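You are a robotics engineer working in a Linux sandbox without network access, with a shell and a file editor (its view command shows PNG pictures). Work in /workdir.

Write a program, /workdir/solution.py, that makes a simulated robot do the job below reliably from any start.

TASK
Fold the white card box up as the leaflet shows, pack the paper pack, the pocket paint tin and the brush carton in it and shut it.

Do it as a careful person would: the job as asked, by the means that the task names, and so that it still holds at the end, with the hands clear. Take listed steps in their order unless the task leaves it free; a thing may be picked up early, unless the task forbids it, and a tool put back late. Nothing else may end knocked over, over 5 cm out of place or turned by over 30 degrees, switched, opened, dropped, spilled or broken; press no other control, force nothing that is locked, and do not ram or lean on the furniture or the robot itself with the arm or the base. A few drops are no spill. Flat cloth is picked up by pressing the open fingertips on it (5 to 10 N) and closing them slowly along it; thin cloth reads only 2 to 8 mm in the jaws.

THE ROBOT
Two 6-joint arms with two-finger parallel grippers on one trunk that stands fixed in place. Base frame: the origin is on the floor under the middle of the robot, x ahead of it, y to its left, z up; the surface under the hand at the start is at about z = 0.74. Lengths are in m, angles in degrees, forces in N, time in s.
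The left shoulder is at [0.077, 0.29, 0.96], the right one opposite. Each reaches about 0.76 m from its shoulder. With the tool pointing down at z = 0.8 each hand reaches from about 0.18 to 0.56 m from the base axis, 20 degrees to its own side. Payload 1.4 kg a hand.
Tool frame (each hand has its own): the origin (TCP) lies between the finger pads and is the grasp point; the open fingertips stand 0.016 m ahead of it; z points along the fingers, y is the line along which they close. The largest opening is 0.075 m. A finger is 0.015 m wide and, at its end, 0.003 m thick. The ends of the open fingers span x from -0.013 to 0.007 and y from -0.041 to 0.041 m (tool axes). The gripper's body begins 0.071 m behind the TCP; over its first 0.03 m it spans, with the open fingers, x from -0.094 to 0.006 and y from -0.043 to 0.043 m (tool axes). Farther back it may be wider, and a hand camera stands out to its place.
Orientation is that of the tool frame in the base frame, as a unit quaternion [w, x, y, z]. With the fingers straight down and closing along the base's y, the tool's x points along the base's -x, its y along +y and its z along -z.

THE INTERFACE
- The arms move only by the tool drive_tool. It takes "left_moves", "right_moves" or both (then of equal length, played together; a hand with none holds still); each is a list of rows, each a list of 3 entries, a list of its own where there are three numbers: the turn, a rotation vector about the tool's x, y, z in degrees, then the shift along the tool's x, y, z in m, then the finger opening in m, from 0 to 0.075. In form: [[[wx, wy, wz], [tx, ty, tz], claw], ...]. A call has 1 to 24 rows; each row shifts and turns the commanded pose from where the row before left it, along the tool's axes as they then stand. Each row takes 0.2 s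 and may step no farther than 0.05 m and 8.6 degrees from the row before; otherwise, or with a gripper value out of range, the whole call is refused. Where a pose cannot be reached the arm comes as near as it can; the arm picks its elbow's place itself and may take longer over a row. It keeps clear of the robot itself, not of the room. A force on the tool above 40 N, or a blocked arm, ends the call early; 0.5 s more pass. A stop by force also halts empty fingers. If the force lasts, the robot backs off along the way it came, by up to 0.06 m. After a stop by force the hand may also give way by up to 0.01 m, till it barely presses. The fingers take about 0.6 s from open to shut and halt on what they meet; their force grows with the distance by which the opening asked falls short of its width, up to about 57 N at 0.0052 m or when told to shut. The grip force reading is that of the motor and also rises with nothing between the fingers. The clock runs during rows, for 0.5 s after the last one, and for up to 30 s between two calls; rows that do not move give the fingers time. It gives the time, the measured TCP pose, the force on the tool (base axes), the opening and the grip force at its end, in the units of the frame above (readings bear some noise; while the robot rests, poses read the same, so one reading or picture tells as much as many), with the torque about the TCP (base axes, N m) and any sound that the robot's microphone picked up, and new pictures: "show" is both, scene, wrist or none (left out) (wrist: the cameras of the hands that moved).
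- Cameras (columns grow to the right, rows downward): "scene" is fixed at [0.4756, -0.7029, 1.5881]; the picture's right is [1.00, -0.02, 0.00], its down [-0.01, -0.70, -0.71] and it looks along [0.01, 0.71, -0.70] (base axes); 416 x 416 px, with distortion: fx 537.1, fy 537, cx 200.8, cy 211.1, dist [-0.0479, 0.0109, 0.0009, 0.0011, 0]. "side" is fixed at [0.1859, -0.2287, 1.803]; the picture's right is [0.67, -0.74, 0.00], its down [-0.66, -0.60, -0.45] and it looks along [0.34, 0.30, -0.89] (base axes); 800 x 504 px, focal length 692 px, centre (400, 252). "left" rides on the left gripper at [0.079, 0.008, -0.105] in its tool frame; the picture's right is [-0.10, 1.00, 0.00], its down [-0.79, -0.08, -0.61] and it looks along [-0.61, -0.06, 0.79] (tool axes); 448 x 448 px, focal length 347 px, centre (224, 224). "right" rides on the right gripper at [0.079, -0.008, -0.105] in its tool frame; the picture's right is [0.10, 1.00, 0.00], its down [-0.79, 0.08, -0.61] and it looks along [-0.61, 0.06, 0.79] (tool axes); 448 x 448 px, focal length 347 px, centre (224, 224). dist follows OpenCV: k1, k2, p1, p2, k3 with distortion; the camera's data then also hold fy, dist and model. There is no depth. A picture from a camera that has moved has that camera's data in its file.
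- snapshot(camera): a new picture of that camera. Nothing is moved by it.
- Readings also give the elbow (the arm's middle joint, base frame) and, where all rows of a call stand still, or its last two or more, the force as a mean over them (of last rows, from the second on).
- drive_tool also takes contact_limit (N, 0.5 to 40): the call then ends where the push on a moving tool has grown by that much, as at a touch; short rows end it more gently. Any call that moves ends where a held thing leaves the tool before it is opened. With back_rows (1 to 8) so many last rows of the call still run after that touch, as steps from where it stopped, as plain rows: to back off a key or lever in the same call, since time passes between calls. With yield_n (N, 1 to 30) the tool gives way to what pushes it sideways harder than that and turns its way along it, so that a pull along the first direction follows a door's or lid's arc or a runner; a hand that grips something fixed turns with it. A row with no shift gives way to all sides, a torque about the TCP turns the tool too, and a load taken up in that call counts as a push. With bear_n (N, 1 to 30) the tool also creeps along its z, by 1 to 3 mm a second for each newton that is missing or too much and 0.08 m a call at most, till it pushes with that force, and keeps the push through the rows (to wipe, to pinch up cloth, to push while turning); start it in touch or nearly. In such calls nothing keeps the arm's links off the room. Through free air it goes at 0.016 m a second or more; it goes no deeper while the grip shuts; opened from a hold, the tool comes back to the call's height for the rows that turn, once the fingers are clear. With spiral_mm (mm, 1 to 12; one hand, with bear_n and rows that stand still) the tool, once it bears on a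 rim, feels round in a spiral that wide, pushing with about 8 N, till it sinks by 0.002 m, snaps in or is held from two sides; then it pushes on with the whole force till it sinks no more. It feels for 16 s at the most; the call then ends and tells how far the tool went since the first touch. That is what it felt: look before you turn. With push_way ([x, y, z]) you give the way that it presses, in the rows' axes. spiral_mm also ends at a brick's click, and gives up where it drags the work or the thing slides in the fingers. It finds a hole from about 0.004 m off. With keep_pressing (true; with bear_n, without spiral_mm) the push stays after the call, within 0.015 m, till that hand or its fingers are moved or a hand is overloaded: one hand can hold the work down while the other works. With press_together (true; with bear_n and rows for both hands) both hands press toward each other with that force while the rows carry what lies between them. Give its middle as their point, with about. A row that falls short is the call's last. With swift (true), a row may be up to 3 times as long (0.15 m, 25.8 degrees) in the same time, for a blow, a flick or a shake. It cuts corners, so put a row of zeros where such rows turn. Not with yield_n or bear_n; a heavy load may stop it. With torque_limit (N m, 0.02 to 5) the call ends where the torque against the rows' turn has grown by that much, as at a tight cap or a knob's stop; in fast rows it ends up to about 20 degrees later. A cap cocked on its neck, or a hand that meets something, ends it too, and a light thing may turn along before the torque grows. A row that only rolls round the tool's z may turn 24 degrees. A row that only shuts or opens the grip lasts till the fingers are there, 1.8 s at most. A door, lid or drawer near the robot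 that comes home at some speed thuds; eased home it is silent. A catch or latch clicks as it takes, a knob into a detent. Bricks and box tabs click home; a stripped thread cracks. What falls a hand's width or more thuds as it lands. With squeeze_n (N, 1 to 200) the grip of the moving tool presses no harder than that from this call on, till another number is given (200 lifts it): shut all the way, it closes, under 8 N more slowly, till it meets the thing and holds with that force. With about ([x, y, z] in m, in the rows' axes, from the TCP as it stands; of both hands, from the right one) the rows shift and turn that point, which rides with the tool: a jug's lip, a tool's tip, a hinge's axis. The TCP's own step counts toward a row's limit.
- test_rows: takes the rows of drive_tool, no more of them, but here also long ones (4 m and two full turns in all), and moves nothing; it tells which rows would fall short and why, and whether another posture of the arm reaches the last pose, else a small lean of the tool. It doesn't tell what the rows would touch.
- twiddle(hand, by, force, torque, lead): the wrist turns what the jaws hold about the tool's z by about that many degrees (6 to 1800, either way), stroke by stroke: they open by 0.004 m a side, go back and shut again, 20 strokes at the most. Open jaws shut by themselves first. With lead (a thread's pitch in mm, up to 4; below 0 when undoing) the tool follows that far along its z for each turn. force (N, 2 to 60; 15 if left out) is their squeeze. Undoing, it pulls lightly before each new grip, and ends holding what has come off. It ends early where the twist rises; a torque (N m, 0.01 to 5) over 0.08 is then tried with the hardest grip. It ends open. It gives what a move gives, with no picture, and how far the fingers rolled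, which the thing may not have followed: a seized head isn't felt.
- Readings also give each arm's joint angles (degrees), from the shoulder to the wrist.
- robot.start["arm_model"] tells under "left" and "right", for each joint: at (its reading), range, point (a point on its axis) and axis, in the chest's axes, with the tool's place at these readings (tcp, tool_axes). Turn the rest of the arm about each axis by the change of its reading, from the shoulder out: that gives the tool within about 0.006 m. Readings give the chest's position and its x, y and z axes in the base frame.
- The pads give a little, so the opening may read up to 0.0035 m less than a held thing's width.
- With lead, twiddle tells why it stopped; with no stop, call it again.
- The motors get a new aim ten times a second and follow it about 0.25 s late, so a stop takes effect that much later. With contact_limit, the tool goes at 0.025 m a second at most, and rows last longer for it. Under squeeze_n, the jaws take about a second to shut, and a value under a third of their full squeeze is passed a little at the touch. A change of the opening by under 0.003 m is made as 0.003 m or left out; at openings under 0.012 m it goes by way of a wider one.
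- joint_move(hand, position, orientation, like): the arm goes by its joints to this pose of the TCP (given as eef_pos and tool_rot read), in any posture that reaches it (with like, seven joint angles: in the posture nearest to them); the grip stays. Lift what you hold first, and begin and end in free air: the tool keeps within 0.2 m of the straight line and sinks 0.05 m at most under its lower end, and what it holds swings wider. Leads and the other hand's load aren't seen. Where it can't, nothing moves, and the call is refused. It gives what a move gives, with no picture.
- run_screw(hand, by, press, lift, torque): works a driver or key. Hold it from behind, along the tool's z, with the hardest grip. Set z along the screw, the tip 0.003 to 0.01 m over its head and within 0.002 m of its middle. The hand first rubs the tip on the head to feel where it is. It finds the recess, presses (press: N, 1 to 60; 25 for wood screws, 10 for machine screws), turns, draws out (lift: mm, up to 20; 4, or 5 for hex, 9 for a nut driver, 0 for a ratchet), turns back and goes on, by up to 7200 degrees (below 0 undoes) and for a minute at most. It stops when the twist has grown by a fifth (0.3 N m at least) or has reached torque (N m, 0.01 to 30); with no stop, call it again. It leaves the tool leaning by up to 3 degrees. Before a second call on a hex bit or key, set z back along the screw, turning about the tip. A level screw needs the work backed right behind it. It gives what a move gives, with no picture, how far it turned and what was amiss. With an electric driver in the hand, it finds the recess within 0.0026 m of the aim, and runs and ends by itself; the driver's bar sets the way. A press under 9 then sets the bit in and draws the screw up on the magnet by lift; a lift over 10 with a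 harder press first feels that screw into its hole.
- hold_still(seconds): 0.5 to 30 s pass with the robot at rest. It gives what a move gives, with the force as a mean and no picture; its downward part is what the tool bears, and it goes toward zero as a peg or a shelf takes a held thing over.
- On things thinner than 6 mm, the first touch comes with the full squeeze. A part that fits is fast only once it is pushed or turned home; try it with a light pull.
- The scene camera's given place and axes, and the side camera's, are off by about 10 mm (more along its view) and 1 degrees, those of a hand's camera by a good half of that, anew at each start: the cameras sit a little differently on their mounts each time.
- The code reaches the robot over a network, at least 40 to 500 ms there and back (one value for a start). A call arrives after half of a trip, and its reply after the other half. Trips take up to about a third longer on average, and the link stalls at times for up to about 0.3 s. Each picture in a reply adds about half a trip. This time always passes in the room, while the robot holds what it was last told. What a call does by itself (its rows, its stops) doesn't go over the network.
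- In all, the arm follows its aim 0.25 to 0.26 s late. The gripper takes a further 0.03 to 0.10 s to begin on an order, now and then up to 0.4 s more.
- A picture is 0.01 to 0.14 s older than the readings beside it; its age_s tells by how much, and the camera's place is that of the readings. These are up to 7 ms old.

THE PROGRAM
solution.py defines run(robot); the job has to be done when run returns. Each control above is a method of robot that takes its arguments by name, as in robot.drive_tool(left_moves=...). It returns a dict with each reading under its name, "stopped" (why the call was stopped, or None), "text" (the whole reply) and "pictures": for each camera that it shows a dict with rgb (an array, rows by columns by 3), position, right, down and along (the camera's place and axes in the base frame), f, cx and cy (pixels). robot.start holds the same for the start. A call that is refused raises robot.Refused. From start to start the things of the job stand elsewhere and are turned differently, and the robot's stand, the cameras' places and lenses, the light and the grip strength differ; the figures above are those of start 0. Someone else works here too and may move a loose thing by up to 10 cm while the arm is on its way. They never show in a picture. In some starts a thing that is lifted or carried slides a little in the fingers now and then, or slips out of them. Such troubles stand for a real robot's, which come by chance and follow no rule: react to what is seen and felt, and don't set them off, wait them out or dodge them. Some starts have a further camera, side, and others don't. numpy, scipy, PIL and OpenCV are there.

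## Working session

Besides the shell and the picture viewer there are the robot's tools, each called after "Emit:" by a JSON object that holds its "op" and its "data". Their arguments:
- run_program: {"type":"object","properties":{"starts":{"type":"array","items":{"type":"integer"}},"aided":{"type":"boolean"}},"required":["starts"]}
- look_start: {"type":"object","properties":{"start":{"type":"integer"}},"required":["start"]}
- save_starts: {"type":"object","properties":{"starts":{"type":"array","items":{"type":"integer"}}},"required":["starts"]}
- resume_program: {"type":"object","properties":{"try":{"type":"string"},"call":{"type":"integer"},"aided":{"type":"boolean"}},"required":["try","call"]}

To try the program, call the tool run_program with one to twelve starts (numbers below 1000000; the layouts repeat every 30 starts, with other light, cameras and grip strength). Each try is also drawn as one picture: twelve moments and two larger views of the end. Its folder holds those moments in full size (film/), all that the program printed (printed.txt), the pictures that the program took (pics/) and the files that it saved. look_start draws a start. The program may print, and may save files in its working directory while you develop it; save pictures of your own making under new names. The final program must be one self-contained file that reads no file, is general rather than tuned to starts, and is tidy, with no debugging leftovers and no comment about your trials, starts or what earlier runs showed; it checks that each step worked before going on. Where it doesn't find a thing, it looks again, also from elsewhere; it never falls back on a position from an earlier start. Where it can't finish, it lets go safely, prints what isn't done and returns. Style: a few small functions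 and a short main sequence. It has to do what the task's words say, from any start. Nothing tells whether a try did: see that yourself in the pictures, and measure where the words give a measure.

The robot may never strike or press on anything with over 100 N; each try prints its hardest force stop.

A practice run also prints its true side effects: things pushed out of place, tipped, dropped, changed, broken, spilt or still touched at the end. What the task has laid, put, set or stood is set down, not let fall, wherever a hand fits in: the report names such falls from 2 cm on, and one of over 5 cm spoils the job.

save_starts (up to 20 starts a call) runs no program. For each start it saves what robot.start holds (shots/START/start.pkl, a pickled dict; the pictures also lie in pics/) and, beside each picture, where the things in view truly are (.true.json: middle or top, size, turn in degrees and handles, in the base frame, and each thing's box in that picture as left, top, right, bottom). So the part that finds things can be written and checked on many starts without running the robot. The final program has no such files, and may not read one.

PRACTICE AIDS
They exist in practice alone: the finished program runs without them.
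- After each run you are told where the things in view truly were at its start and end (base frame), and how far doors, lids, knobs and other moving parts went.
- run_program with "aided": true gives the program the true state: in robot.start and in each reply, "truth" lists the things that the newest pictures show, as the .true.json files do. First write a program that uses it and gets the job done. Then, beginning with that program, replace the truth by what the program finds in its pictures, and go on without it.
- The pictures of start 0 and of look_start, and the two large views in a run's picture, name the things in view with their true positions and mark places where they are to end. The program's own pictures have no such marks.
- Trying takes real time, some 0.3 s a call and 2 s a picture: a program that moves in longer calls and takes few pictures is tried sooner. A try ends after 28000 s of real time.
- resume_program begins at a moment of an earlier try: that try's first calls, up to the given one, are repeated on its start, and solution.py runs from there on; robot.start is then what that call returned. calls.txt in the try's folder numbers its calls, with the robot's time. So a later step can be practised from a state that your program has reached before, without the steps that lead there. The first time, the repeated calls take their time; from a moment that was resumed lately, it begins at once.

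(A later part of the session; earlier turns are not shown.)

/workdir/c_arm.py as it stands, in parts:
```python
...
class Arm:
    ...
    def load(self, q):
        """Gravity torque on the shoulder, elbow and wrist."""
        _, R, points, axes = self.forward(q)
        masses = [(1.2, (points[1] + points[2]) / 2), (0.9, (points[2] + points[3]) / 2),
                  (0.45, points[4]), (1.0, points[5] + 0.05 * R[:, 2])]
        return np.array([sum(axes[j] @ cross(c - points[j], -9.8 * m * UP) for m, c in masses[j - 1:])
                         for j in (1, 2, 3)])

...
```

```bash
cd /workdir && cat c_see.py && cat runs/114_start88/log.txt | head -40; cat runs/114_start88/printed.txt | head
```

```text
from c_box import *

# ---------------------------------------------------------------- pictures

APEX = np.array([[0.004, -0.0392, 0.0], [0.004, 0.0392, 0.0]])    # corners of the open fingers, from TIP


class Picture:
    """One picture with its camera; the camera's pose follows the calibration."""

    def __init__(self, name, data, robot):
        self.name, self.rgb = name, np.asarray(data["rgb"])
        self.focal = np.array([data["f"], data.get("fy", data["f"])])
        self.middle = np.array([data["cx"], data["cy"]]) - 0.5
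        self.dist = np.zeros(5) if data.get("dist") is None else np.array(data["dist"], float)
        self.given = squared([data["right"], data["down"], data["along"]]), np.array(data["position"], float)
        self.axes, self.position = self.given
        self.arm = getattr(robot, name, None)
        self.limbs = np.concatenate([arm.limbs() for arm in robot.arms if arm is not self.arm])
        logs = np.log(cv2.GaussianBlur(self.rgb.astype(np.float32), (0, 0), 0.6) + 12)
        self.white = logs.mean(2) - 1.5 * np.maximum(0, cv2.blur(logs[..., 1] - logs[..., 0], (2, 2)))
        self.hidden = np.zeros(self.white.shape, bool)
        if self.arm:
            self.q, self.load = self.arm.q, self.arm.load(self.arm.q)
            tip, R = self.arm.forward(self.q)[:2]
            self.given = self.given[0] @ R, R.T @ (self.given[1] - tip)
            self.hidden = self.gripper()

    def gripper(self):
        """Pixels that the hand's own gripper covers: a wedge below each fingertip, and the lowest rows."""
        self.axes, self.position = self.mount(self.arm.error[-6:])
        (rows, columns), share = np.indices(self.white.shape), self.arm.width / OPEN
        hidden = rows > 360
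        for side, (column, row) in zip((-1, 1), self.project(APEX * [1, share, 1])):
            out, below = side * (columns - column), rows - row + 12
            hidden |= (below > 0) & (out > -13 - 0.08 * below) & (out < 11 + (0.6 + 0.45 * share) * below)
        return hidden

    def mount(self, error):
        """The camera's axes and place with their errors (a turn in degrees and a shift in mm, in its own axes)."""
        axes, position = self.given
        return turn(np.radians(error[:3])).T @ axes, position + axes.T @ error[3:] / 1000

    def calibrate(self, error):
        """Set the camera's pose; gives its turn and shift per unit of each error."""
        axes, position = self.mount(error[-6:])
        spins, shifts = np.zeros((0, 3)), np.zeros((0, 3))
        if self.arm:
            tip, R, points, joints = self.arm.forward(self.q + self.arm.bend(self.load, error))
            axes, position = axes @ R.T, tip + R @ position
            rates = np.radians(np.r_[np.eye(6), np.eye(6), np.eye(6)[1:4] * self.load[:, None]])
            spins, shifts = rates @ joints, rates @ cross(joints, position - points)
        self.axes, self.position = axes, position
        return np.r_[spins, np.radians(axes), np.zeros((3, 3))], np.r_[shifts, np.zeros((3, 3)), axes / 1000]

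    def project(self, points):
        local = (points - self.position) @ self.axes.T
        flat = np.clip(local[..., :2] / np.maximum(local[..., 2:], 0.01), -2, 2)
        (k1, k2, p1, p2, k3), x, y = self.dist, flat[..., 0], flat[..., 1]
        r2 = x * x + y * y
        flat = flat * (1 + r2 * (k1 + r2 * (k2 + r2 * k3)))[..., None] + np.stack(
            [2 * p1 * x * y + p2 * (r2 + 2 * x * x), p1 * (r2 + 2 * y * y) + 2 * p2 * x * y], axis=-1)
        return flat * self.focal + self.middle

    def slopes(self, points):
        """Pixels per metre that the points move."""
        return np.stack([self.project(points + 1e-4 * e) - self.project(points - 1e-4 * e)
                         for e in np.eye(3)], axis=-1) / 2e-4

    def sees(self, points):
        """Which points lie in the picture and behind no arm."""
        pixels = np.rint(self.project(points)).astype(int)
        rays = points - self.position
        depth = np.linalg.norm(rays, axis=1)
        seen = np.all((pixels > 3) & (pixels < np.array(self.white.shape[::-1]) - 4), axis=1)
        seen &= rays @ self.axes[2] > 0.6 * depth
        seen[seen] = ~self.hidden[pixels[seen, 1], pixels[seen, 0]]
        balls = self.limbs[:, :3] - self.position
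        along = (rays / depth[:, None]) @ balls.T
        blocked = (np.sum(balls ** 2, axis=1) - along ** 2 < self.limbs[:, 3] ** 2) & (along > 0)
        return seen & ~np.any(blocked & (along < depth[:, None] + 0.02), axis=1)

    def from_above(self, low, high, height, cell):
        """A level grid between two corners, the logarithms of the colours on it, and where they are seen."""
        grid = np.stack(np.meshgrid(np.arange(low[0], high[0], cell), np.arange(low[1], high[1], cell), [height],
                                    indexing="ij"), axis=-1)[:, :, 0]
        view = cv2.remap(self.rgb, self.project(grid).astype(np.float32), None, cv2.INTER_LINEAR)
        return grid, np.log(view + np.float32(12)), np.array([self.sees(row) for row in grid])

    def gradient(self, blur):
        """Directions of the picture's edges, of unit length where they are distinct."""
        smooth = cv2.GaussianBlur(self.white, (0, 0), blur)
        slope = np.dstack([cv2.Sobel(smooth, -1, 1, 0), cv2.Sobel(smooth, -1, 0, 1)]) / 8
        size = np.linalg.norm(slope, axis=2, keepdims=True)
        return slope / np.maximum(size, 0.1 / blur) * ~self.hidden[..., None]

    def normals(self, points, along):
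        """Pixels of edge points, and the edges' outward normals there."""
        pixels = self.project(points)
        tangent = self.project(points + 1e-4 * along) - pixels
        return pixels, tangent[:, ::-1] * [-1, 1] / np.linalg.norm(tangent, axis=1, keepdims=True)

    def nearest_edges(self, pixels, normals, free, reach):
        """How far along its normal each point has an edge, and whether it has one."""
        steps = np.arange(-reach - 1.5, reach + 1.6, 0.5)
        values = 0
        for side in (-1.2, 0, 1.2):
            spots = (pixels + side * normals[:, ::-1] * [1, -1])[:, None] + steps[:, None] * normals[:, None]
            values = values + map_coordinates(self.white, [spots[..., 1], spots[..., 0]], order=1, mode="nearest") / 3
        values = np.exp(values)
        drop = (values[:, :-4] - values[:, 4:]) / values.max(1, keepdims=True)
        drop, steps = np.where(free[:, None], drop, np.abs(drop)), steps[2:-2]
        peaks = (drop[:, 1:-1] >= drop[:, :-2]) & (drop[:, 1:-1] > drop[:, 2:])
        best = np.argmax(peaks * np.minimum(drop[:, 1:-1], 0.3 + 0.1 * drop[:, 1:-1])
                         * np.exp(-0.5 * (steps[1:-1] / reach) ** 2), axis=1)
        rows = np.arange(len(best))
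        a, b, c = drop[rows, best], drop[rows, best + 1], drop[rows, best + 2]
        offsets = steps[best + 1] + 0.25 * (a - c) / np.minimum(a - 2 * b + c, -1e-9)
        return offsets, peaks[rows, best] & (b > 0.05)


def lookup(image, pixels):
    size = np.array(image.shape[1::-1])
    cells = np.clip(np.rint(pixels).astype(int), 0, size - 1)
    return image[cells[..., 1], cells[..., 0]] * np.all((pixels >= 0) & (pixels < size), axis=-1)[..., None]


def fingertips(pictures):
    """Pixels of the two open fingertips, from pictures with changing backgrounds."""
    value = np.max([cv2.blur(picture.rgb.max(2), (2, 2), anchor=(0, 0)) for picture in pictures], axis=0).astype(float)
    tips = []
    for first in (80, 260):
        window = value[135:265, first:first + 115]
        dark = np.percentile(window[-20:], 5)
        level = dark + 0.45 * (np.percentile(window[:70], 30) - dark)
        _, labels = cv2.connectedComponents((window < level).astype(np.uint8))
        rows, columns = np.nonzero(labels == np.bincount(labels[-1], labels[-1] > 0).argmax())
        tips.append([first + 0.5 + columns[rows < rows.min() + 4].mean(), 135 + np.sort(rows)[2]])
    return np.array(tips)


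# ---------------------------------------------------------------- estimation

class World:
    """Kalman filter over the errors of arms and cameras, the place of the box and its crease angles."""

    PARTS = {"left": slice(0, 21), "right": slice(21, 42), "scene": slice(42, 48), "side": slice(48, 54)}
    PLACE, ANGLES = slice(54, 57), slice(57, 57 + len(NAMES))

    def __init__(self, robot):
        self.robot = robot
        fixed = [0.8, 0.8, 0.8, 8, 8, 15]
        spread = np.r_[Arm.SPREAD, Arm.SPREAD, fixed, fixed, 30, 30, 5, np.full(len(NAMES), 0.01)]
        self.state, self.cover = np.zeros(len(spread)), np.diag(spread ** 2)
        self.publish(self.state)

    def publish(self, state):
        self.state = state
        self.box = Box(state[self.PLACE], state[self.ANGLES])
        for arm in self.robot.arms:
            arm.error = state[self.PARTS[arm.name]]

    def reset(self, indices, values, spread):
        """Forget what is known about some numbers of the state."""
        indices, state = np.arange(len(self.state))[indices], self.state.copy()
        self.cover[indices, :] = self.cover[:, indices] = 0
        self.cover[indices, indices], state[indices] = np.square(spread), values
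        self.publish(state)

    def loosen(self, distance, degrees):
        """The box may have slid, and its folds may have shifted."""
        spread = np.zeros(len(self.state))
        spread[self.PLACE], spread[self.ANGLES] = (distance, distance, degrees), 1.5 * (self.box.angles > 8)
        self.cover = self.cover + np.diag(spread ** 2)

    def expect(self, name, angle, spread=4.0):
        self.reset([self.ANGLES.start + NAMES.index(name)], angle, spread)

    def linearise(self, picture, state, unsure=()):
        """Visible edge points of the box in a picture, and how their pixels change with the state."""
        box, part = Box(state[self.PLACE], state[self.ANGLES]), self.PARTS[picture.name]
        spins, shifts = picture.calibrate(state[part])
        points, along, owners, free = box.edges(picture, unsure)
        motion = np.zeros((len(points), len(state), 3))
        motion[:, part] = -shifts - cross(spins[None], (points - picture.position)[:, None])
        motion[:, self.ANGLES] = np.radians(cross(box.hinges[None], points[:, None] - box.pivots))
        motion[:, self.ANGLES] *= BLANK.carries.T[owners][..., None]
        motion[:, self.PLACE] = np.eye(3) / 1000
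        motion[:, self.PLACE.stop - 1] = motion[:, self.ANGLES.start]
        depth = np.linalg.norm(points - picture.position, axis=1)
        noise = np.hypot(1.8, 0.0012 * picture.focal[0] / depth) * np.where(free, 1.0, 1.5)
        return (*picture.normals(points, along), free, noise, picture.slopes(points) @ motion.transpose(0, 2, 1))

    def search(self, picture, unsure):
        """The state that fits best on a coarse grid over the three least certain directions."""
        pixels, normals, free, _, J = (part[::2] for part in self.linearise(picture, self.state, unsure))
        root = np.linalg.cholesky(self.cover)
        _, sizes, ways = np.linalg.svd(J.reshape(-1, len(root)) @ root / np.sqrt(len(pixels)), full_matrices=False)
        if sizes[0] < 2:
            return self.state
        pitch = max(2.0, np.prod(sizes[:3]) ** (1 / 3) / 3.5)
        grid = np.stack(np.meshgrid(*[np.arange(-int(3 * size / pitch), int(3 * size / pitch) + 1) * pitch / size
                                      for size in sizes[:3]]), axis=-1).reshape(-1, 3)
        grid = grid[np.sum(grid ** 2, axis=1) < 10]
        moves = root @ ways[:3].T
        match = -np.sum(lookup(picture.gradient(0.7 * pitch), pixels + np.einsum("nik,gk->gni", J @ moves, grid))
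                        * normals, axis=-1)
        score = np.where(free, match * np.abs(match), 0.4 * match ** 2).sum(1) - 0.5 * np.sum(grid ** 2, axis=1)
        return self.state + moves @ grid[np.argmax(score)]

    def observe(self, picture, unsure=()):
        """Fit the box's edges to a picture; gives the share of its outline that was found."""
        if picture.arm:
            first = self.PARTS[picture.name].start
            self.reset(slice(first + 6, first + 12), 0.0, Arm.SPREAD[6:12])
        if len(self.linearise(picture, self.state, unsure)[0]) < 25:
            return 0.0
        state, known = self.search(picture, unsure), np.linalg.inv(self.cover)
        for reach in (12, 8, 6, 4, 3, 2.5):
            reach *= 1.0 if picture.arm else 0.6
            pixels, normals, free, noise, J = self.linearise(picture, state, unsure)
            offsets, found = picture.nearest_edges(pixels, normals, free, reach)
            J, step = np.einsum("ni,nik->nk", normals, J), np.zeros(len(state))
            for _ in range(4):
                misses = np.where(found, offsets, 99) - J @ step
                weights = found / (noise * (1 + (misses / (0.3 * reach + 0.3)) ** 2)) ** 2
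                total = known + J.T @ (J * weights[:, None])
                step = np.linalg.solve(total, J.T @ (weights * offsets * found) + known @ (self.state - state))
            state = state + step
        share = np.sum(free & (np.abs(misses) < 1.5)) / max(np.sum(free), 15)
        surprise = (state - self.state) @ known @ (state - self.state)
        if share > 0.4 and surprise < 80:
            self.cover = np.linalg.inv(total)
            self.cover = (self.cover + self.cover.T) / 2
            self.publish(state)
            return share
        return 0.0

    def relocate(self, pictures, unsure):
        """Fit the box's place, searching farther afield until the pictures agree with it."""
        state, cover, fits = self.state, self.cover, []
        for (*slid, turned), order in itertools.product(((7, 1.5, 0), (20, 5, 0), (45, 10, 0), (45, 8, 25), (45, 8, -25)), (1, -1)):
            self.cover = cover.copy()
            self.publish(state + turned * (np.arange(len(state)) == self.PLACE.stop - 1))
            self.loosen(*slid)
            shares = [self.observe(picture, unsure) for picture in pictures[::order]][::order]
            score = self.match(pictures, [{}], unsure)[0] + 10 * shares[0] if any(shares) else -np.inf
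            fits.append((score, -len(fits), self.state, self.cover, shares))
            if max(fits)[4][0] > (0.75 if len(fits) < 6 else 0.55) and min(max(fits)[4]) > 0.45:
                break
        _, _, state, self.cover, shares = max(fits)
        self.publish(state)
        return shares

    def match(self, pictures, choices, unsure=()):
        """How well the pictures agree with each choice of crease angles."""
        scores = np.zeros(len(choices))
        for picture in pictures:
            picture.calibrate(self.state[self.PARTS[picture.name]])
            gradient = picture.gradient(2.2 if picture.arm else 1.2)
            for k, choice in enumerate(choices):
                box = Box(self.state[self.PLACE], [choice.get(name, self.box[name]) for name in NAMES])
                points, along, _, free = box.edges(picture, unsure)
                if len(points):
                    pixels, normals = picture.normals(points, along)
                    fit = -np.sum(lookup(gradient, pixels) * normals, axis=1)
                    scores[k] += np.where(free, np.maximum(fit, 0) ** 2 - 0.4, 0.6 * (fit ** 2 - 0.12)).sum()
        return scores

    def doubtful(self):
        return [name for name, variance in zip(NAMES, np.diag(self.cover)[self.ANGLES]) if variance > 120]

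    def scan(self, pictures, name, unsure=()):
        """Find the angle of a crease, trusting the pictures more than what was expected."""
        index, angles = self.ANGLES.start + NAMES.index(name), np.r_[0:54:3, 54:122:1.5]
        surprise = (angles - self.state[index]) ** 2 / (self.cover[index, index] + 1)
        scores = self.match(pictures, [{name: angle} for angle in angles], unsure) - 4 * np.log1p(surprise / 4)
        self.expect(name, angles[np.argmax(scores)], 3.0)

    def observe_fingertips(self, pictures):
        """Tie a hand's camera to its fingertips."""
        picture, seen = pictures[0], fingertips(pictures)
        last = self.PARTS[picture.name].stop

        def pixels(error):
            picture.axes, picture.position = picture.mount(error)
            return picture.project(APEX).ravel()

        error = self.state[last - 6:last]
        H = np.zeros((4, len(self.state)))
        H[:, last - 6:last] = np.array([(pixels(error + 0.01 * e) - pixels(error)) / 0.01 for e in np.eye(6)]).T
        gain = self.cover @ H.T @ np.linalg.inv(H @ self.cover @ H.T + 0.5 * np.eye(4))
        self.cover = self.cover - gain @ H @ self.cover
        self.publish(self.state + gain @ (seen.ravel() - pixels(error)))

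    def find_blank(self, pictures):
        """Look for the flat blank all over the table."""
        cell, half = 0.004, 82
        grid = np.stack(np.meshgrid(np.arange(-0.1, 1.0, cell), np.arange(-0.55, 0.8, cell), [TABLE + CARD],
                                    indexing="ij"), axis=-1)[:, :, 0]
        slopes = []
        for picture in pictures:
            picture.calibrate(self.state[self.PARTS[picture.name]])
            view = cv2.remap(picture.white, picture.project(grid).astype(np.float32), None, cv2.INTER_LINEAR)
            view = cv2.GaussianBlur(view, (0, 0), 1.3)
            slope = np.dstack([cv2.Sobel(view, -1, 0, 1), cv2.Sobel(view, -1, 1, 0)]) / 8
            slope /= np.maximum(np.linalg.norm(slope, axis=2, keepdims=True), 0.06)
            slopes.append(slope * picture.sees(grid.reshape(-1, 3)).reshape(grid.shape[:2])[..., None])
        outer = BLANK.panel_at(BLANK.points + 0.006 * BLANK.normals) < 0
        best = (-np.inf,)
        for angle in range(-180, 180, 3):
            cells = np.rint(BLANK.points[outer] @ yaw(angle)[:2].T / cell).astype(int) + half
            pattern = np.zeros((2 * half + 1, 2 * half + 1, 2), np.float32)
            np.add.at(pattern, tuple(cells.T), -BLANK.normals[outer] @ yaw(angle)[:2].T)
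            scores = [cv2.matchTemplate(slope, pattern, cv2.TM_CCORR) for slope in slopes]
            score = sum(0.2 * s + 0.8 * cv2.dilate(s, np.ones((7, 7))) for s in scores)
            i, j = np.unravel_index(score.argmax(), score.shape)
            best = max(best, (score[i, j], *1000 * grid[i + half, j + half, :2], angle))
        self.reset(self.PLACE, best[1:], [20, 20, 3])
        return sum(self.observe(picture) for picture in pictures) > 0


def table_edge(pictures):
    """How far ahead of the robot the green table begins."""
    greens = []
    for picture in pictures:
        grid, view, seen = picture.from_above((0.25, -0.15), (0.42, 0.6), TABLE, 0.004)
        greens.append(np.percentile((view @ [-1.5, 2, -0.5]) * seen, 90, axis=1))
    green = np.max([green / max(green.max(), 0.1) for green in greens], axis=0)
    return grid[np.argmax(green > 0.55), 0, 0]


class Item:
    """One of the coloured blocks that go into the box."""

    def __init__(self, name, size, hues, slot):
        self.name, self.size, self.hues, self.slot = name, np.array(size) / 1000, hues, slot
        self.centre, self.yaw = None, 0.0

    def outline(self):
        """The corners of its footprint, and the points between them."""
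        return self.centre + np.array(list(itertools.product((-0.5, 0, 0.5), (-0.5, 0.5), (0,)))) * self.size @ yaw(self.yaw).T

    def evidence(self, view, seen):
        """Where a view has the item's colour, where it has another one rather than glare, and how its edges run."""
        hue, saturation, value = cv2.split(cv2.cvtColor(np.exp(view), cv2.COLOR_RGB2HSV))
        value /= np.percentile(value[seen], 60)
        first, last, pale = self.hues
        own = (hue > first) & (hue < last) & (saturation > pale) & (value > 2 * pale)
        other = ~own & ((saturation > pale + 0.05) | (value < 1.0))
        x, y = [cv2.Sobel(cv2.GaussianBlur(view, (0, 0), 0.9), -1, *order) / 8 for order in ((0, 1), (1, 0))]
        size = np.maximum((x * x + y * y).sum(2), 0.01)
        layers = np.dstack([own, other, (x * x - y * y).sum(2) / size, (2 * x * y).sum(2) / size])
        return (layers * cv2.erode(seen.astype(np.uint8), None)[..., None]).astype(np.float32)

    def patterns(self, angle, cell):
        """Weights for the evidence: over the item's top, and for all that speaks for it lying there."""
        steps = np.arange(-34, 35) * cell
        beyond = np.abs(np.dstack(np.meshgrid(steps, steps, indexing="ij")) @ yaw(angle)[:2, :2]) - self.size[:2] / 2
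        inside, ring, edge = [weights / weights.sum() for weights in (
            beyond.max(2) < 0, np.abs(beyond.max(2) - 0.008) < 0.004, np.maximum(1 - np.abs(beyond.max(2)) / cell, 0))]
        edge = (edge * (1 - 2 * beyond.argmax(2)))[..., None] * sideways(2 * angle)
        return np.float32(inside), np.float32(np.dstack([-0.7 * ring, -inside, edge]))

    def slide(self, picture, tip, along):
        """How far the held item's middle is from the fingertips along the jaws; 0 if its ends are not seen."""
        grid, view, seen = picture.from_above(tip - 0.1, tip + 0.1, tip[2] + self.size[2] - 0.006, 0.002)
        x, y = (grid - tip) @ along, (grid - tip) @ cross(UP, along)
        own = x[(cv2.medianBlur(self.evidence(view, seen)[..., 0], 3) > 0) & (np.abs(y) < self.size[1] / 2)]
        self.ends = (own.min(), own.max()) if len(own) else (0, 0)  # dev
        return (own.min() + own.max()) / 2 if len(own) and abs(np.ptp(own) - self.size[0]) < 0.015 else 0.0

    def find(self, picture, low=(0.14, -0.45), high=(0.88, 0.55)):
        """Look for the item between two corners; gives how clearly it is seen, or 0."""
        cell, best = 0.002, (0,)
        grid, view, seen = picture.from_above(low, high, TABLE + self.size[2], cell)
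        evidence = self.evidence(view, seen) if seen.any() else None
        for angle in range(0, 180, 3) if seen.any() else ():
            inside, pattern = self.patterns(angle, cell)
            score = np.sqrt(np.abs(cv2.matchTemplate(evidence[..., 0], inside, cv2.TM_CCORR)))
            score += cv2.matchTemplate(evidence, pattern, cv2.TM_CCORR)
            i, j = np.unravel_index(score.argmax(), score.shape)
            best = max(best, (score[i, j], angle, *grid[i + 34, j + 34] - self.size[2] / 2 * UP))
        self.score = best[0]  # dev
        if best[0] < 0.75:
            return 0.0
        self.yaw, self.centre = best[1], np.array(best[2:])
        return best[0]
== find the blank t=0 real=1 saved at 0
Trouble: the blank is not to be seen
Trouble: the blank is not to be seen
Trouble: the blank is not to be seen
Not done: find the blank, make room for folding, fold the right side, fold the left side, fold the left back ear, fold the right back ear, fold the right front ear, fold the left front ear, crease the inner wall, roll in the front wall, fold the wings and flap, pack the paper pack, pack the paint tin, pack the brush carton, shut the box
```

```bash
cd /workdir && ls runs/114_start88/pics | head -20; cat runs/114_start88/calls.txt | head -30; cat runs/114_start88/pics/000_scene.json 2>/dev/null | head -40
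```

```text
000_left.json
000_left.png
000_right.json
000_right.png
000_scene.json
000_scene.png
000_side.json
000_side.png
006_scene.json
006_scene.png
012_scene.json
012_scene.png
018_scene.json
018_scene.png
1 1.4 s drive_tool
2 4.8 s drive_tool
3 6.2 s drive_tool
4 9.8 s drive_tool
5 9.9 s snapshot
6 13.1 s drive_tool
7 14.5 s drive_tool
8 15.9 s drive_tool
9 17.3 s drive_tool
10 17.4 s snapshot
11 20.3 s drive_tool
12 21.7 s drive_tool
13 23.1 s drive_tool
14 24.5 s drive_tool
15 24.6 s snapshot
16 27.7 s drive_tool
17 29.1 s drive_tool
{"position": [0.0819, 0.7371, 1.4429], "right": [-0.8785, -0.4778, 0.0], "down": [-0.334, 0.6141, -0.715], "along": [0.3417, -0.6281, -0.6991], "f": 331.0, "cx": 200.8, "cy": 211.1, "fy": 330.9, "dist": [-0.0479, 0.0109, 0.0009, 0.0011, 0], "model": "radial", "age_s": 0.043}
```

```bash
cd /workdir && cat c_arm.py c_box.py
```

```text
import contextlib
import itertools
import re

import cv2
import numpy as np
from scipy.ndimage import map_coordinates
from scipy.spatial.transform import Rotation

import dev
TABLE = 0.74
OPEN = 0.075
TIP = np.array([0.002, 0.0, 0.016])      # middle of the fingertips in the tool frame
UP = np.array([0.0, 0.0, 1.0])
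FREE = np.zeros(6)                       # force and torque of a hand that pushes on nothing


class Failed(Exception):
    """A step could not be completed."""


# ---------------------------------------------------------------- geometry

def unit(v):
    v = np.asarray(v, float)
    return v / np.linalg.norm(v)


def turn(rotvec):
    return cv2.Rodrigues(np.asarray(rotvec, float))[0]


def rotvec(R):
    return Rotation.from_matrix(R).as_rotvec()


def about(axis, degrees):
    return turn(unit(axis) * np.radians(degrees))


def yaw(degrees):
    return about(UP, degrees)


def sideways(degrees):
    return np.array([np.cos(np.radians(degrees)), np.sin(np.radians(degrees))])


def squared(R):
    u, _, vt = np.linalg.svd(np.asarray(R, float))
    return u @ vt


def wrap(degrees):
    return (degrees + 180.0) % 360.0 - 180.0


def cross(a, b):
    return a[..., [1, 2, 0]] * b[..., [2, 0, 1]] - a[..., [2, 0, 1]] * b[..., [1, 2, 0]]


def wrench(force, lever=(0, 0, 0)):
    return np.r_[force, np.cross(lever, force)]


def tool(blade, lean=0.0, toward=0.0):
    """Fingers down with their slanted edge toward azimuth blade, tips then leaned toward an azimuth."""
    a = np.radians(toward)
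    return about([np.sin(a), -np.cos(a), 0], lean) @ yaw(blade) @ np.diag([-1.0, 1.0, -1.0])


# ---------------------------------------------------------------- arms

class Arm:
    """Kinematics of one arm, with the errors of its joint readings and its friction."""

    JOINTS = [0, 1, 3, 4, 5, 6]
    LAG = np.array([0.33, 0.45, 0.8, 0.55, 0.65, 0.58])       # deg by which a moving joint trails
    DRAG = 0.085                                              # more of that at the shoulder, per N m
    STIFFNESS = np.array([80, 80, 80, 10, 10, 10.0])          # N m per rad
    # joint zeros and their drift with posture (deg), sag (deg per N m), camera turn (deg) and shift (mm)
    SPREAD = np.array([1.2, 1.5, 1.5, 2.0, 2.0, 1.5, 0.12, 0.12, 0.15, 0.25, 0.25, 0.25,
                       0.12, 0.2, 0.5, 0.6, 0.6, 0.6, 4.5, 4.5, 4.5])

    def __init__(self, start, name):
        model, chest = start["arm_model"][name], np.array(start["chest position"])
        self.name = name
        self.zero = np.array(model["at"])[self.JOINTS]
        self.low, self.high = np.array(model["range"])[self.JOINTS].T
        self.low[2] = 22.0                   # a stretched elbow moves in jerks
        self.points = np.array(model["point"])[self.JOINTS] + chest
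        self.axes = np.array([unit(model["axis"][j]) for j in self.JOINTS])
        self.home = squared(np.array(model["tool_axes"]).T)
        self.home_tip = np.array(model["tcp"]) + chest + self.home @ TIP
        self.error = np.zeros(len(self.SPREAD))
        self.q = self.zero.copy()
        self.read(start)
        self.command, self.adrift = self.forward(self.q)[:2], False
        self.aim = self.q.copy()
        self.heading = np.zeros(6)
        self.opening = min(self.width, OPEN)
        self.push = FREE

    def forward(self, q):
        R, t, points, axes = np.eye(3), np.zeros(3), [], []
        for point, axis, angle in zip(self.points, self.axes, np.radians(q - self.zero)):
            points.append(R @ point + t)
            axes.append(R @ axis)
            step = turn(axis * angle)
            t, R = R @ (point - step @ point) + t, R @ step
        return R @ self.home_tip + t, R @ self.home, np.array(points), np.array(axes)

    def inverse(self, tip, R, q, lever=0.2):
        """Joint angles for a fingertip pose, and by how much they miss it; a turn counts as at this lever."""
        for _ in range(50):
            p, S, points, axes = self.forward(q)
            miss = np.r_[tip - p, lever * rotvec(R @ S.T)]
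            if np.abs(miss).max() < 2e-5:
                break
            J = np.r_[cross(axes, p - points).T, lever * axes.T]
            for _ in range(3):
                step = np.degrees(np.linalg.solve(J.T @ J + 2e-5 * np.eye(6), J.T @ miss))
                stuck = ((q <= self.low) & (step < 0)) | ((q >= self.high) & (step > 0))
                if not stuck.any():
                    break
                J = J * ~stuck
            moved = np.clip(q + step * min(1.0, 25 / (np.abs(step).max() + 1e-9)), self.low, self.high)
            if np.abs(moved - q).max() < 1e-3:
                break
            q = moved
        return q, np.linalg.norm(miss)

    def load(self, q):
        """Gravity torque on the shoulder, elbow and wrist."""
        _, R, points, axes = self.forward(q)
        masses = [(1.2, (points[1] + points[2]) / 2), (0.9, (points[2] + points[3]) / 2),
                  (0.45, points[4]), (1.0, points[5] + 0.05 * R[:, 2])]
        return np.array([sum(axes[j] @ cross(c - points[j], -9.8 * m * UP) for m, c in masses[j - 1:])
                         for j in (1, 2, 3)])

    def bend(self, load, error=None):
        """True minus read joint angles."""
        error = self.error if error is None else error
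        return error[:6] + error[6:12] + np.r_[0, error[12:15] * load, 0, 0]

    def true_pose(self, q):
        return self.forward(q + self.bend(self.load(q)))[:2]

    def limbs(self):
        """Balls (x, y, z, radius) that cover the arm."""
        tip, R, points, _ = self.forward(self.q + self.bend(self.load(self.q)))
        hand = [tip + R @ p for p in ([0, 0, -0.13], [0.08, 0, -0.12], [-0.065, 0, -0.1], [0, 0, -0.015])]
        rods = [(points[1], points[2], 0.05), (points[2], points[3], 0.05), (points[3], points[4], 0.055),
                (points[4], hand[0], 0.05), (hand[0], hand[1], 0.035), (hand[0], hand[2], 0.05),
                (hand[2], hand[3], 0.012 + self.width / 2)]
        return np.array([[*p, radius] for a, b, radius in rods for p in np.linspace(a, b, 6)])

    def solve(self, tip, R, near, lever=0.2):
        q, miss = self.inverse(tip, R, near + self.error[:6], lever)
        return q - self.bend(self.load(q)), miss

    def posture(self, tip, R):
        """Joint angles for a fingertip pose, found afresh, or None if it is out of reach."""
        out = tip - 0.2 * R[:, 2] - self.points[0]
        seed = np.array([np.degrees(np.arctan2(out[1], out[0])) * self.axes[0, 2], 45, 90, 45, 90, 0.0])
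        S = self.forward(seed)[1]
        seed[5] = np.clip(np.degrees(rotvec(S.T @ R) @ S.T @ self.forward(seed)[3][5]), -110, 110)
        q, miss = self.solve(tip, R, seed)
        return q if miss < 0.0005 and np.all((q > self.low + 2) & (q < self.high - 2)) else None

    def read(self, reply):
        angles = np.array(reply[self.name + "_joint angles"])[self.JOINTS]
        R = self.forward(angles)[1]
        self.q = self.inverse(np.array(reply[self.name + "_eef_pos"]) + R @ TIP, R, angles)[0]
        self.width = reply[self.name + "_grip_width"]
        self.grip = reply[self.name + "_grip_force"]

    @property
    def pose(self):
        return self.true_pose(self.q)

    @property
    def goal(self):
        return self.true_pose(self.aim)

    def track(self, waypoints, step, swing):
        """Joint angles, openings and pushes along straight lines through (tip, orientation, opening, push)."""
        (p, R), opening, push, q, out = self.goal, self.opening, self.push, self.aim, []
        for waypoint in waypoints:
            p1, R1, opening, push1 = (old if new is None else new for old, new in
                                      zip((p, R, opening, push), (*waypoint, None, None, None, None)))
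            twist = rotvec(R.T @ R1)
            degrees = np.degrees(np.linalg.norm(twist)) + np.linalg.norm(self.give(q) @ (push1 - push))
            count = max(1, int(np.ceil(max(np.linalg.norm(p1 - p) / step, degrees / swing) - 1e-3)))
            for share in np.arange(1, count + 1) / count:
                pose = p + (p1 - p) * share, R @ turn(twist * share)
                q, miss = self.solve(*pose, q)
                if miss > 0.001:
                    q, miss = self.solve(*pose, q, 0.02)
                    dev.say('at limit', self.name, np.round(q), round(miss, 4))
                    if miss > 0.008:
                        raise Failed(f"the {self.name} hand does not reach there")
                out.append((q, opening, push + (push1 - push) * share))
            p, R, push = p1, R1, np.array(push1, float)
        return out

    def give(self, q):
        """Degrees that each joint gives per unit of force and torque that the fingertips exert."""
        tip, _, points, axes = self.forward(q)
        return np.degrees(np.c_[cross(axes, tip - points), axes] / self.STIFFNESS[:, None])

    def compliance(self):
        """Metres that the fingertips give per newton."""
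        tip, _, points, axes = self.forward(self.q)
        levers = cross(axes, tip - points)
        return levers.T @ (levers / self.STIFFNESS[:, None])

    def row(self, q, opening, push):
        """The next row toward joint angles q; each joint is led by its friction lag and by what it gives."""
        self.heading = np.where(np.abs(q - self.aim) > 0.04, np.sign(q - self.aim), self.heading)
        lag = self.LAG + [0, self.DRAG * abs(self.load(q)[0]), 0, 0, 0, 0]
        self.sent = np.clip(q + lag * self.heading + self.give(q) @ push, self.low + 0.3, self.high - 0.3)
        p1, R1 = self.forward(self.sent)[:2]
        p, R = self.command
        twist, shift = np.degrees(rotvec(R.T @ R1)), R.T @ (p1 - R1 @ TIP - p + R @ TIP)
        twist *= min(1.0, 8.5 / (np.linalg.norm(twist) + 1e-9))
        shift *= min(1.0, 0.049 / (np.linalg.norm(shift) + 1e-9))
        R1 = R @ turn(np.radians(twist))
        self.command = (p - R @ TIP + R @ shift + R1 @ TIP, R1)
        self.aim, self.opening, self.push = q, float(np.clip(opening, 0.0, OPEN)), push
        return [twist.tolist(), shift.tolist(), self.opening]


def eased(q0, track):
    """The track with its last rows slowed down, so that the arm does not overshoot."""
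    q1 = track[-1][0]
    q0 = track[-2][0] if len(track) > 1 else q0
    size = np.abs(q1 - q0).max()
    shares = [0.6, 0.9] if size > 2.0 else [0.75] if size > 0.8 else []
    return track[:-1] + [(q0 + share * (q1 - q0), *track[-1][1:]) for share in shares] + track[-1:]


class Robot:
    """Both arms, moved by the true poses of their fingertips."""

    def __init__(self, link):
        self.link = link
        self.left, self.right = Arm(link.start, "left"), Arm(link.start, "right")
        self.arms = (self.left, self.right)
        self.reply, self.clicks = link.start, 0

    def take(self, reply):
        self.reply = reply
        self.clicks += "".join(re.findall(r"heard:.*", reply["text"])).count("click")
        for arm in self.arms:
            arm.read(reply)
        dev.joints(self)

    def play(self, tracks, holding=False, **options):
        """Send the tracks; False if the robot stopped or held an arm back. Card may slip out unless holding."""
        first, count = 0, max(map(len, tracks.values()))
        while first < count:
            last = min(first + 24, count)
            rows = {arm.name + "_moves": [arm.row(*track[min(k, len(track) - 1)]) for k in range(first, last)]
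                    for arm, track in tracks.items()}
            self.take(self.link.drive_tool(**rows, **options))
            stop, first = self.reply["stopped"] or "", last
            if not stop and "out of reach" not in self.reply["text"]:
                continue
            for arm in self.arms if stop else tracks:
                arm.adrift = True
                if stop:
                    arm.command, arm.heading = arm.forward(arm.q)[:2], np.zeros(6)
            pressing = {arm: [(arm.aim, arm.opening, arm.push)] * 3 for arm in self.arms
                        if arm not in tracks and arm.push.any()}
            if "left the tool" in stop and not holding:
                done = last - len(next(iter(rows.values()))) + int(re.search(r"row (\d+)", stop)[1])
                rest = {arm: [track[min(done, len(track)) - 1]] * 2 + track[done:] for arm, track in tracks.items()}
                return self.play({**rest, **pressing}, **options)
            for arm in tracks:
                arm.aim, arm.push = arm.q, FREE
            if stop and pressing:
                self.play(pressing)
            return False
        return True

    def follow(self, paths, step=0.03, swing=6.0, **options):
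        return self.play({arm: eased(arm.aim, arm.track(path, step, swing)) for arm, path in paths.items()}, **options)

    def move(self, arm, tip=None, R=None, opening=None, push=None, **options):
        return self.follow({arm: [(tip, R, opening, push)]}, **options)

    def guide(self, arm, path, spare=(3, 8), near=0.003, tries=3):
        """Follow a path, adding some force (across, upright) while the fingertips lag; gives their last miss."""
        extra, limit = np.zeros(3), np.array(spare)[[0, 0, 1]]
        for tip, R, opening, push in path:
            for _ in range(tries):
                if not self.move(arm, tip, R, opening, push + wrench(extra), step=0.008, swing=4):
                    return np.inf
                miss = tip - arm.pose[0]
                extra = np.clip(extra + 0.6 * np.linalg.solve(arm.compliance(), miss), -limit, limit)
                if np.linalg.norm(miss) < near:
                    break
            dev.status(self, 'miss %.0f %.0f' % (1000 * miss[1], 1000 * miss[2]), [arm])
        return np.linalg.norm(miss)

    def retreat(self, arm, path):
        """Follow a path out of contact, going on with its last pose if the robot stops."""
        for _ in range(4):
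            if self.follow({arm: path}, squeeze_n=200):
                return
            path = [(arm.goal[0] + 0.015 * UP, None, path[0][2]), path[-1]]
        raise Failed(f"the {arm.name} hand does not come free")

    def anchor(self, arm):
        """In free air, give the arm an absolute aim again if a stop has left its command uncertain."""
        if not arm.adrift:
            return
        tip, R = arm.forward(arm.aim)[:2]
        with contextlib.suppress(self.link.Refused):
            self.take(self.link.joint_move(hand=arm.name, position=(tip - R @ TIP).tolist(),
                                           orientation=np.roll(Rotation.from_matrix(R).as_quat(), 1).tolist(),
                                           like=np.insert(arm.aim, 2, 0).tolist()))
            arm.command, arm.adrift = (tip, R), bool(self.reply["stopped"])

    def swing(self, arm, q, opening=None):
        """Go straight through the joint angles, in free air."""
        self.anchor(arm)
        path = np.linspace(arm.aim, q, 12)
        poses = [arm.forward(step)[:2] for step in path]
        count = 1 + int(11 * max(max(np.linalg.norm(b[0] - a[0]) / 0.04, np.linalg.norm(rotvec(a[1].T @ b[1])) / 0.125)
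                                 for a, b in zip(poses, poses[1:])))
        opening = arm.opening if opening is None else opening
        steps = np.linspace(arm.aim, q, count + 1)[1:]
        return self.play({arm: eased(arm.aim, [(step, opening, FREE) for step in steps])})
from c_arm import *

# ---------------------------------------------------------------- the box

CARD = 0.0028


def mirrored(corners):
    return [(-x, y) for x, y in corners[::-1]]


def whole(half):
    return half + mirrored(half)


def pair(name, parent, pivot, axis, corners):
    """A panel on the right of the blank and its twin on the left."""
    twin = parent.replace("right", "left")
    return {"right " + name: (parent, pivot, axis, corners),
            "left " + name: (twin, (-pivot[0], pivot[1]), (axis[0], -axis[1]), mirrored(corners))}


# Panels of the flat blank in mm, x across and y toward the lid: parent, point and axis of the crease, corners.
PANELS = {
    "base": (None, (0, 0), (1, 0), whole([(86.5, -76.5), (86.5, 76.5)])),
    **pair("side", "base", (86.5, 0), (0, -1), [(86.5, -73.2), (136.2, -73.2), (136.2, 73.2), (86.5, 73.2)]),
    **pair("front ear", "right side", (112, -73.2), (-1, 0),
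           [(89.5, -132.1), (124.1, -132.1), (134.3, -112), (134.3, -73.2), (89.5, -73.2)]),
    **pair("back ear", "right side", (112, 73.2), (1, 0),
           [(89.3, 73.2), (134.2, 73.2), (134.2, 111.4), (124.1, 131.4), (89.3, 131.4)]),
    "front": ("base", (0, -76.5), (-1, 0), whole([(87.5, -126.6), (87.3, -76.5)])),
    "top": ("front", (0, -126.6), (-1, 0), whole([(83.4, -133.5), (83.4, -126.6)])),
    "inner": ("top", (0, -133.5), (-1, 0),
              whole([(31, -180.2), (32, -183.2), (62, -183.2), (63, -180.2), (80.6, -180.2), (83.3, -133.5)])),
    "back": ("base", (0, 76.5), (1, 0), whole([(86.2, 76.5), (86.2, 126.5)])),
    "lid": ("back", (0, 126.5), (1, 0), whole([(82.1, 126.5), (82.1, 269.6)])),
    **pair("wing", "lid", (82.1, 198), (0, -1), [(82.1, 132.7), (90.5, 136.2), (99.2, 141.8), (108.7, 153.2),
                                                  (116.6, 166.6), (123, 180.1), (122.7, 246.9), (82.1, 263.1)]),
    "flap": ("lid", (0, 269.6), (1, 0), whole([(76.3, 269.6), (64.3, 311)])),
}
SLOT = [(29, -71.2), (29, -66.9), (65, -66.9), (65, -71.2)]
NAMES = list(PANELS)


class Blank:
    """The shape of the blank: a map of its panels and points along their edges."""

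    SCALE, MARGIN = 2000, 0.33

    def __init__(self):
        size = int(2 * self.MARGIN * self.SCALE)
        self.map = np.full((size, size), -1, np.int16)
        outlines = [(k, PANELS[name][3]) for k, name in enumerate(NAMES)] + [(0, SLOT), (0, mirrored(SLOT))]
        for n, (k, corners) in enumerate(outlines):
            cv2.fillPoly(self.map, [self.cell(np.array(corners) / 1000)], k if n < len(NAMES) else -1)
        points, normals, owners = [], [], []
        for k, corners in outlines:
            for a, b in zip(np.array(corners), np.roll(corners, -1, axis=0)):
                length = np.linalg.norm(b - a)
                count = int(length / 4.2)
                for along in 1.5 + (np.arange(count) + 0.5) / max(count, 1) * (length - 3):
                    points.append([*(a + (b - a) * along / length) / 1000, 0])
                    normals.append([(b - a)[1] / length, (a - b)[0] / length, 0])
                    owners.append(k)
        self.points, self.normals, self.owners = np.array(points), np.array(normals), np.array(owners)
        beyond = self.panel_at(self.points + 0.0012 * self.normals)
        self.crease = np.where(beyond < 0, -1, np.maximum(beyond, self.owners))
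        self.carries = np.eye(len(NAMES), dtype=bool)
        for k, name in enumerate(NAMES[1:], 1):
            self.carries[:, k] |= self.carries[:, NAMES.index(PANELS[name][0])]

    def cell(self, points):
        return np.clip(np.rint((points[..., :2] + self.MARGIN) * self.SCALE), 0, len(self.map) - 1).astype(np.int32)

    def panel_at(self, points):
        cells = self.cell(points)
        return self.map[cells[..., 1], cells[..., 0]]


BLANK = Blank()


class Box:
    """The box at a place (x, y in mm, yaw) with its creases at given angles."""

    def __init__(self, place, angles):
        self.centre, self.axes = np.array([place[0] / 1000, place[1] / 1000, TABLE]), yaw(place[2])
        self.yaw, self.angles = place[2], np.array(angles, float)
        turns, shifts = [self.axes], [self.centre + CARD / 2 * UP]
        pivots, hinges = [self.centre], [UP]
        for name, angle in zip(NAMES[1:], self.angles[1:]):
            parent, pivot, axis, _ = PANELS[name]
            R, t = turns[NAMES.index(parent)], shifts[NAMES.index(parent)]
            pivots.append(R @ [pivot[0] / 1000, pivot[1] / 1000, 0] + t)
            hinges.append(R @ [*axis, 0])
            turns.append(R @ about([*axis, 0], angle))
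            shifts.append(pivots[-1] - turns[-1] @ [pivot[0] / 1000, pivot[1] / 1000, 0])
        self.turns, self.shifts, self.pivots, self.hinges = map(np.array, (turns, shifts, pivots, hinges))

    def __getitem__(self, name):
        return self.angles[NAMES.index(name)]

    def at(self, x, y, z=0.0):
        """A point given in mm in the box's axes, above the table."""
        return self.centre + self.axes @ [x, y, z] / 1000

    def local(self, point):
        return 1000 * self.axes.T @ (point - self.centre)

    def surface(self):
        """Points all over the panels."""
        grid = np.stack(np.meshgrid(np.arange(-0.135, 0.14, 0.006), np.arange(-0.183, 0.315, 0.006), [0.0]), axis=-1)
        points = np.r_[grid[BLANK.panel_at(grid) >= 0], BLANK.points]
        owners = np.r_[BLANK.panel_at(points[:-len(BLANK.points)]), BLANK.owners]
        return np.einsum("nij,nj->ni", self.turns[owners], points) + self.shifts[owners]

    def first_hit(self, origin, rays, before=np.inf):
        """The panel that each ray meets first, or -1."""
        local = np.einsum("kji,nj->kni", self.turns, rays)
        start = np.einsum("kji,kj->ki", self.turns, origin - self.shifts)[:, None]
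        reach = -start[..., 2] / np.where(np.abs(local[..., 2]) < 1e-9, 1e-9, local[..., 2])
        met = BLANK.panel_at(start + reach[..., None] * local) == np.arange(len(NAMES))[:, None]
        reach = np.where(met & (reach > 0) & (reach < before), reach, np.inf)
        return np.where(np.isfinite(reach.min(0)), reach.argmin(0), -1)

    def edges(self, camera, unsure=()):
        """Edge points that a camera sees: place, direction, panel, and whether the picture darkens beyond them."""
        use = (BLANK.crease < 0) | (self.angles[BLANK.crease] > 30)
        use &= ~BLANK.carries[[NAMES.index(name) for name in unsure]].any(0)[BLANK.owners]
        face = np.repeat([[1], [-1]], use.sum(), axis=0)
        use = np.tile(np.nonzero(use)[0], 2)
        owners, eye = BLANK.owners[use], camera.position
        R = self.turns[owners]
        rays = np.einsum("nij,nj->ni", R, BLANK.points[use]) + self.shifts[owners] - eye
        outward, normal = np.einsum("nij,nj->ni", R, BLANK.normals[use]), face * R[:, :, 2]
        points, along, depth = eye + rays + normal * CARD / 2, cross(normal, outward), np.linalg.norm(rays, axis=1)
        aside = cross(rays, along)
        aside *= 0.0015 / np.linalg.norm(aside, axis=1, keepdims=True)
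        cut = (BLANK.crease[use] < 0) & (-np.sum(outward * rays, axis=1) * CARD * camera.focal[0] > 3 * depth ** 2)
        seen = camera.sees(points)
        cut, plain = seen & cut, seen & ~cut & (np.sum(normal * rays, axis=1) < -0.08 * depth)
        cut[cut] = (self.first_hit(eye, rays[cut], 0.98) < 0) & (self.first_hit(eye, (rays - 2 * aside)[cut]) >= 0)
        plain[plain] = self.first_hit(eye, (rays - 0.002 * outward)[plain]) == owners[plain]
        seen, lit = cut | plain, cut | ((normal[:, 2] > 0.9) & (points[:, 2] > TABLE + 0.03))
        return points[seen], along[seen], owners[seen], lit[seen] | (self.first_hit(eye, (rays + aside)[seen]) < 0)
```

```bash
cd /workdir && cat mont.py; python3 mont.py /tmp/m.png 3 1.4 runs/114_start88/pics/000_scene.png runs/114_start88/pics/006_scene.png runs/114_start88/pics/000_left.png; for i in $(seq 0 29); do python3 - <<E
import json,glob
f=glob.glob('shots/$i/pics/*scene.json')[0];d=json.load(open(f));print($i,d['position'],d['f'],len(glob.glob('shots/$i/pics/*side.png')))
E
done
```

```text
import sys,cv2,numpy as np
def mont(files,out,cols,scale=1.0,labels=None):
    ims=[cv2.imread(f) if isinstance(f,str) else f for f in files]
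    ims=[i if i is not None else np.zeros((10,10,3),np.uint8) for i in ims]
    ims=[cv2.resize(i,None,fx=scale,fy=scale,interpolation=cv2.INTER_CUBIC if scale>1 else cv2.INTER_AREA) for i in ims]
    h=max(i.shape[0] for i in ims);w=max(i.shape[1] for i in ims)
    rows=(len(ims)+cols-1)//cols
    M=np.zeros((rows*h,cols*w,3),np.uint8)
    for k,i in enumerate(ims):
        r,c=divmod(k,cols);M[r*h:r*h+i.shape[0],c*w:c*w+i.shape[1]]=i
        if labels: cv2.putText(M,str(labels[k]),(c*w+4,r*h+16),0,0.55,(0,255,255),2)
    cv2.imwrite(out,M)
if __name__=='__main__':
    out,cols,scale=sys.argv[1],int(sys.argv[2]),float(sys.argv[3])
    fs=sys.argv[4:]
    mont(fs,out,cols,scale,[f.split('/')[-1][:-4] for f in fs])
0 [0.4756, -0.7029, 1.5881] 537.1 1
1 [0.1086, 0.9324, 1.7681] 537.1 1
2 [0.1999, -0.5371, 1.6823] 383.6 1
3 [0.1413, -0.5328, 1.7139] 382.7 1
4 [0.1218, 0.8056, 1.4076] 429.6 1
5 [0.0694, 1.0958, 1.6124] 537.1 1
6 [0.5874, -0.5133, 1.4994] 394.6 1
7 [0.0649, 0.7572, 1.3747] 469.0 1
8 [0.2253, -0.5573, 1.6404] 537.1 1
9 [0.1816, 0.7255, 1.5768] 381.0 1
10 [0.1455, -0.442, 1.6895] 512.3 1
11 [0.193, 0.6204, 1.5867] 397.4 1
12 [0.106, 0.6063, 1.5647] 349.8 1
13 [-0.039, 1.1273, 1.4816] 537.1 1
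14 [0.7019, 0.598, 1.5558] 440.7 1
15 [0.1455, 1.2602, 2.0916] 537.1 1
16 [-0.1657, -0.3149, 1.6214] 471.4 1
17 [0.2252, 0.8095, 1.4925] 436.5 1
18 [0.3221, 1.1269, 1.5466] 537.1 1
19 [0.3746, -0.6003, 1.638] 489.1 1
20 [0.3162, 0.7645, 1.9098] 497.7 1
21 [0.2374, 0.7546, 1.4193] 370.1 1
22 [0.1842, 0.6165, 1.457] 386.8 1
23 [0.1532, 0.6156, 1.5451] 448.1 1
24 [0.1371, 0.6739, 1.4685] 393.4 1
25 [0.3991, 0.6543, 1.6314] 373.5 1
26 [0.036, 1.0335, 1.7973] 537.1 1
27 [0.0946, 1.0654, 1.5407] 537.1 1
28 [0.1531, 0.6487, 1.5568] 333.5 1
29 [-0.1468, 1.0905, 1.5079] 537.1 1
```

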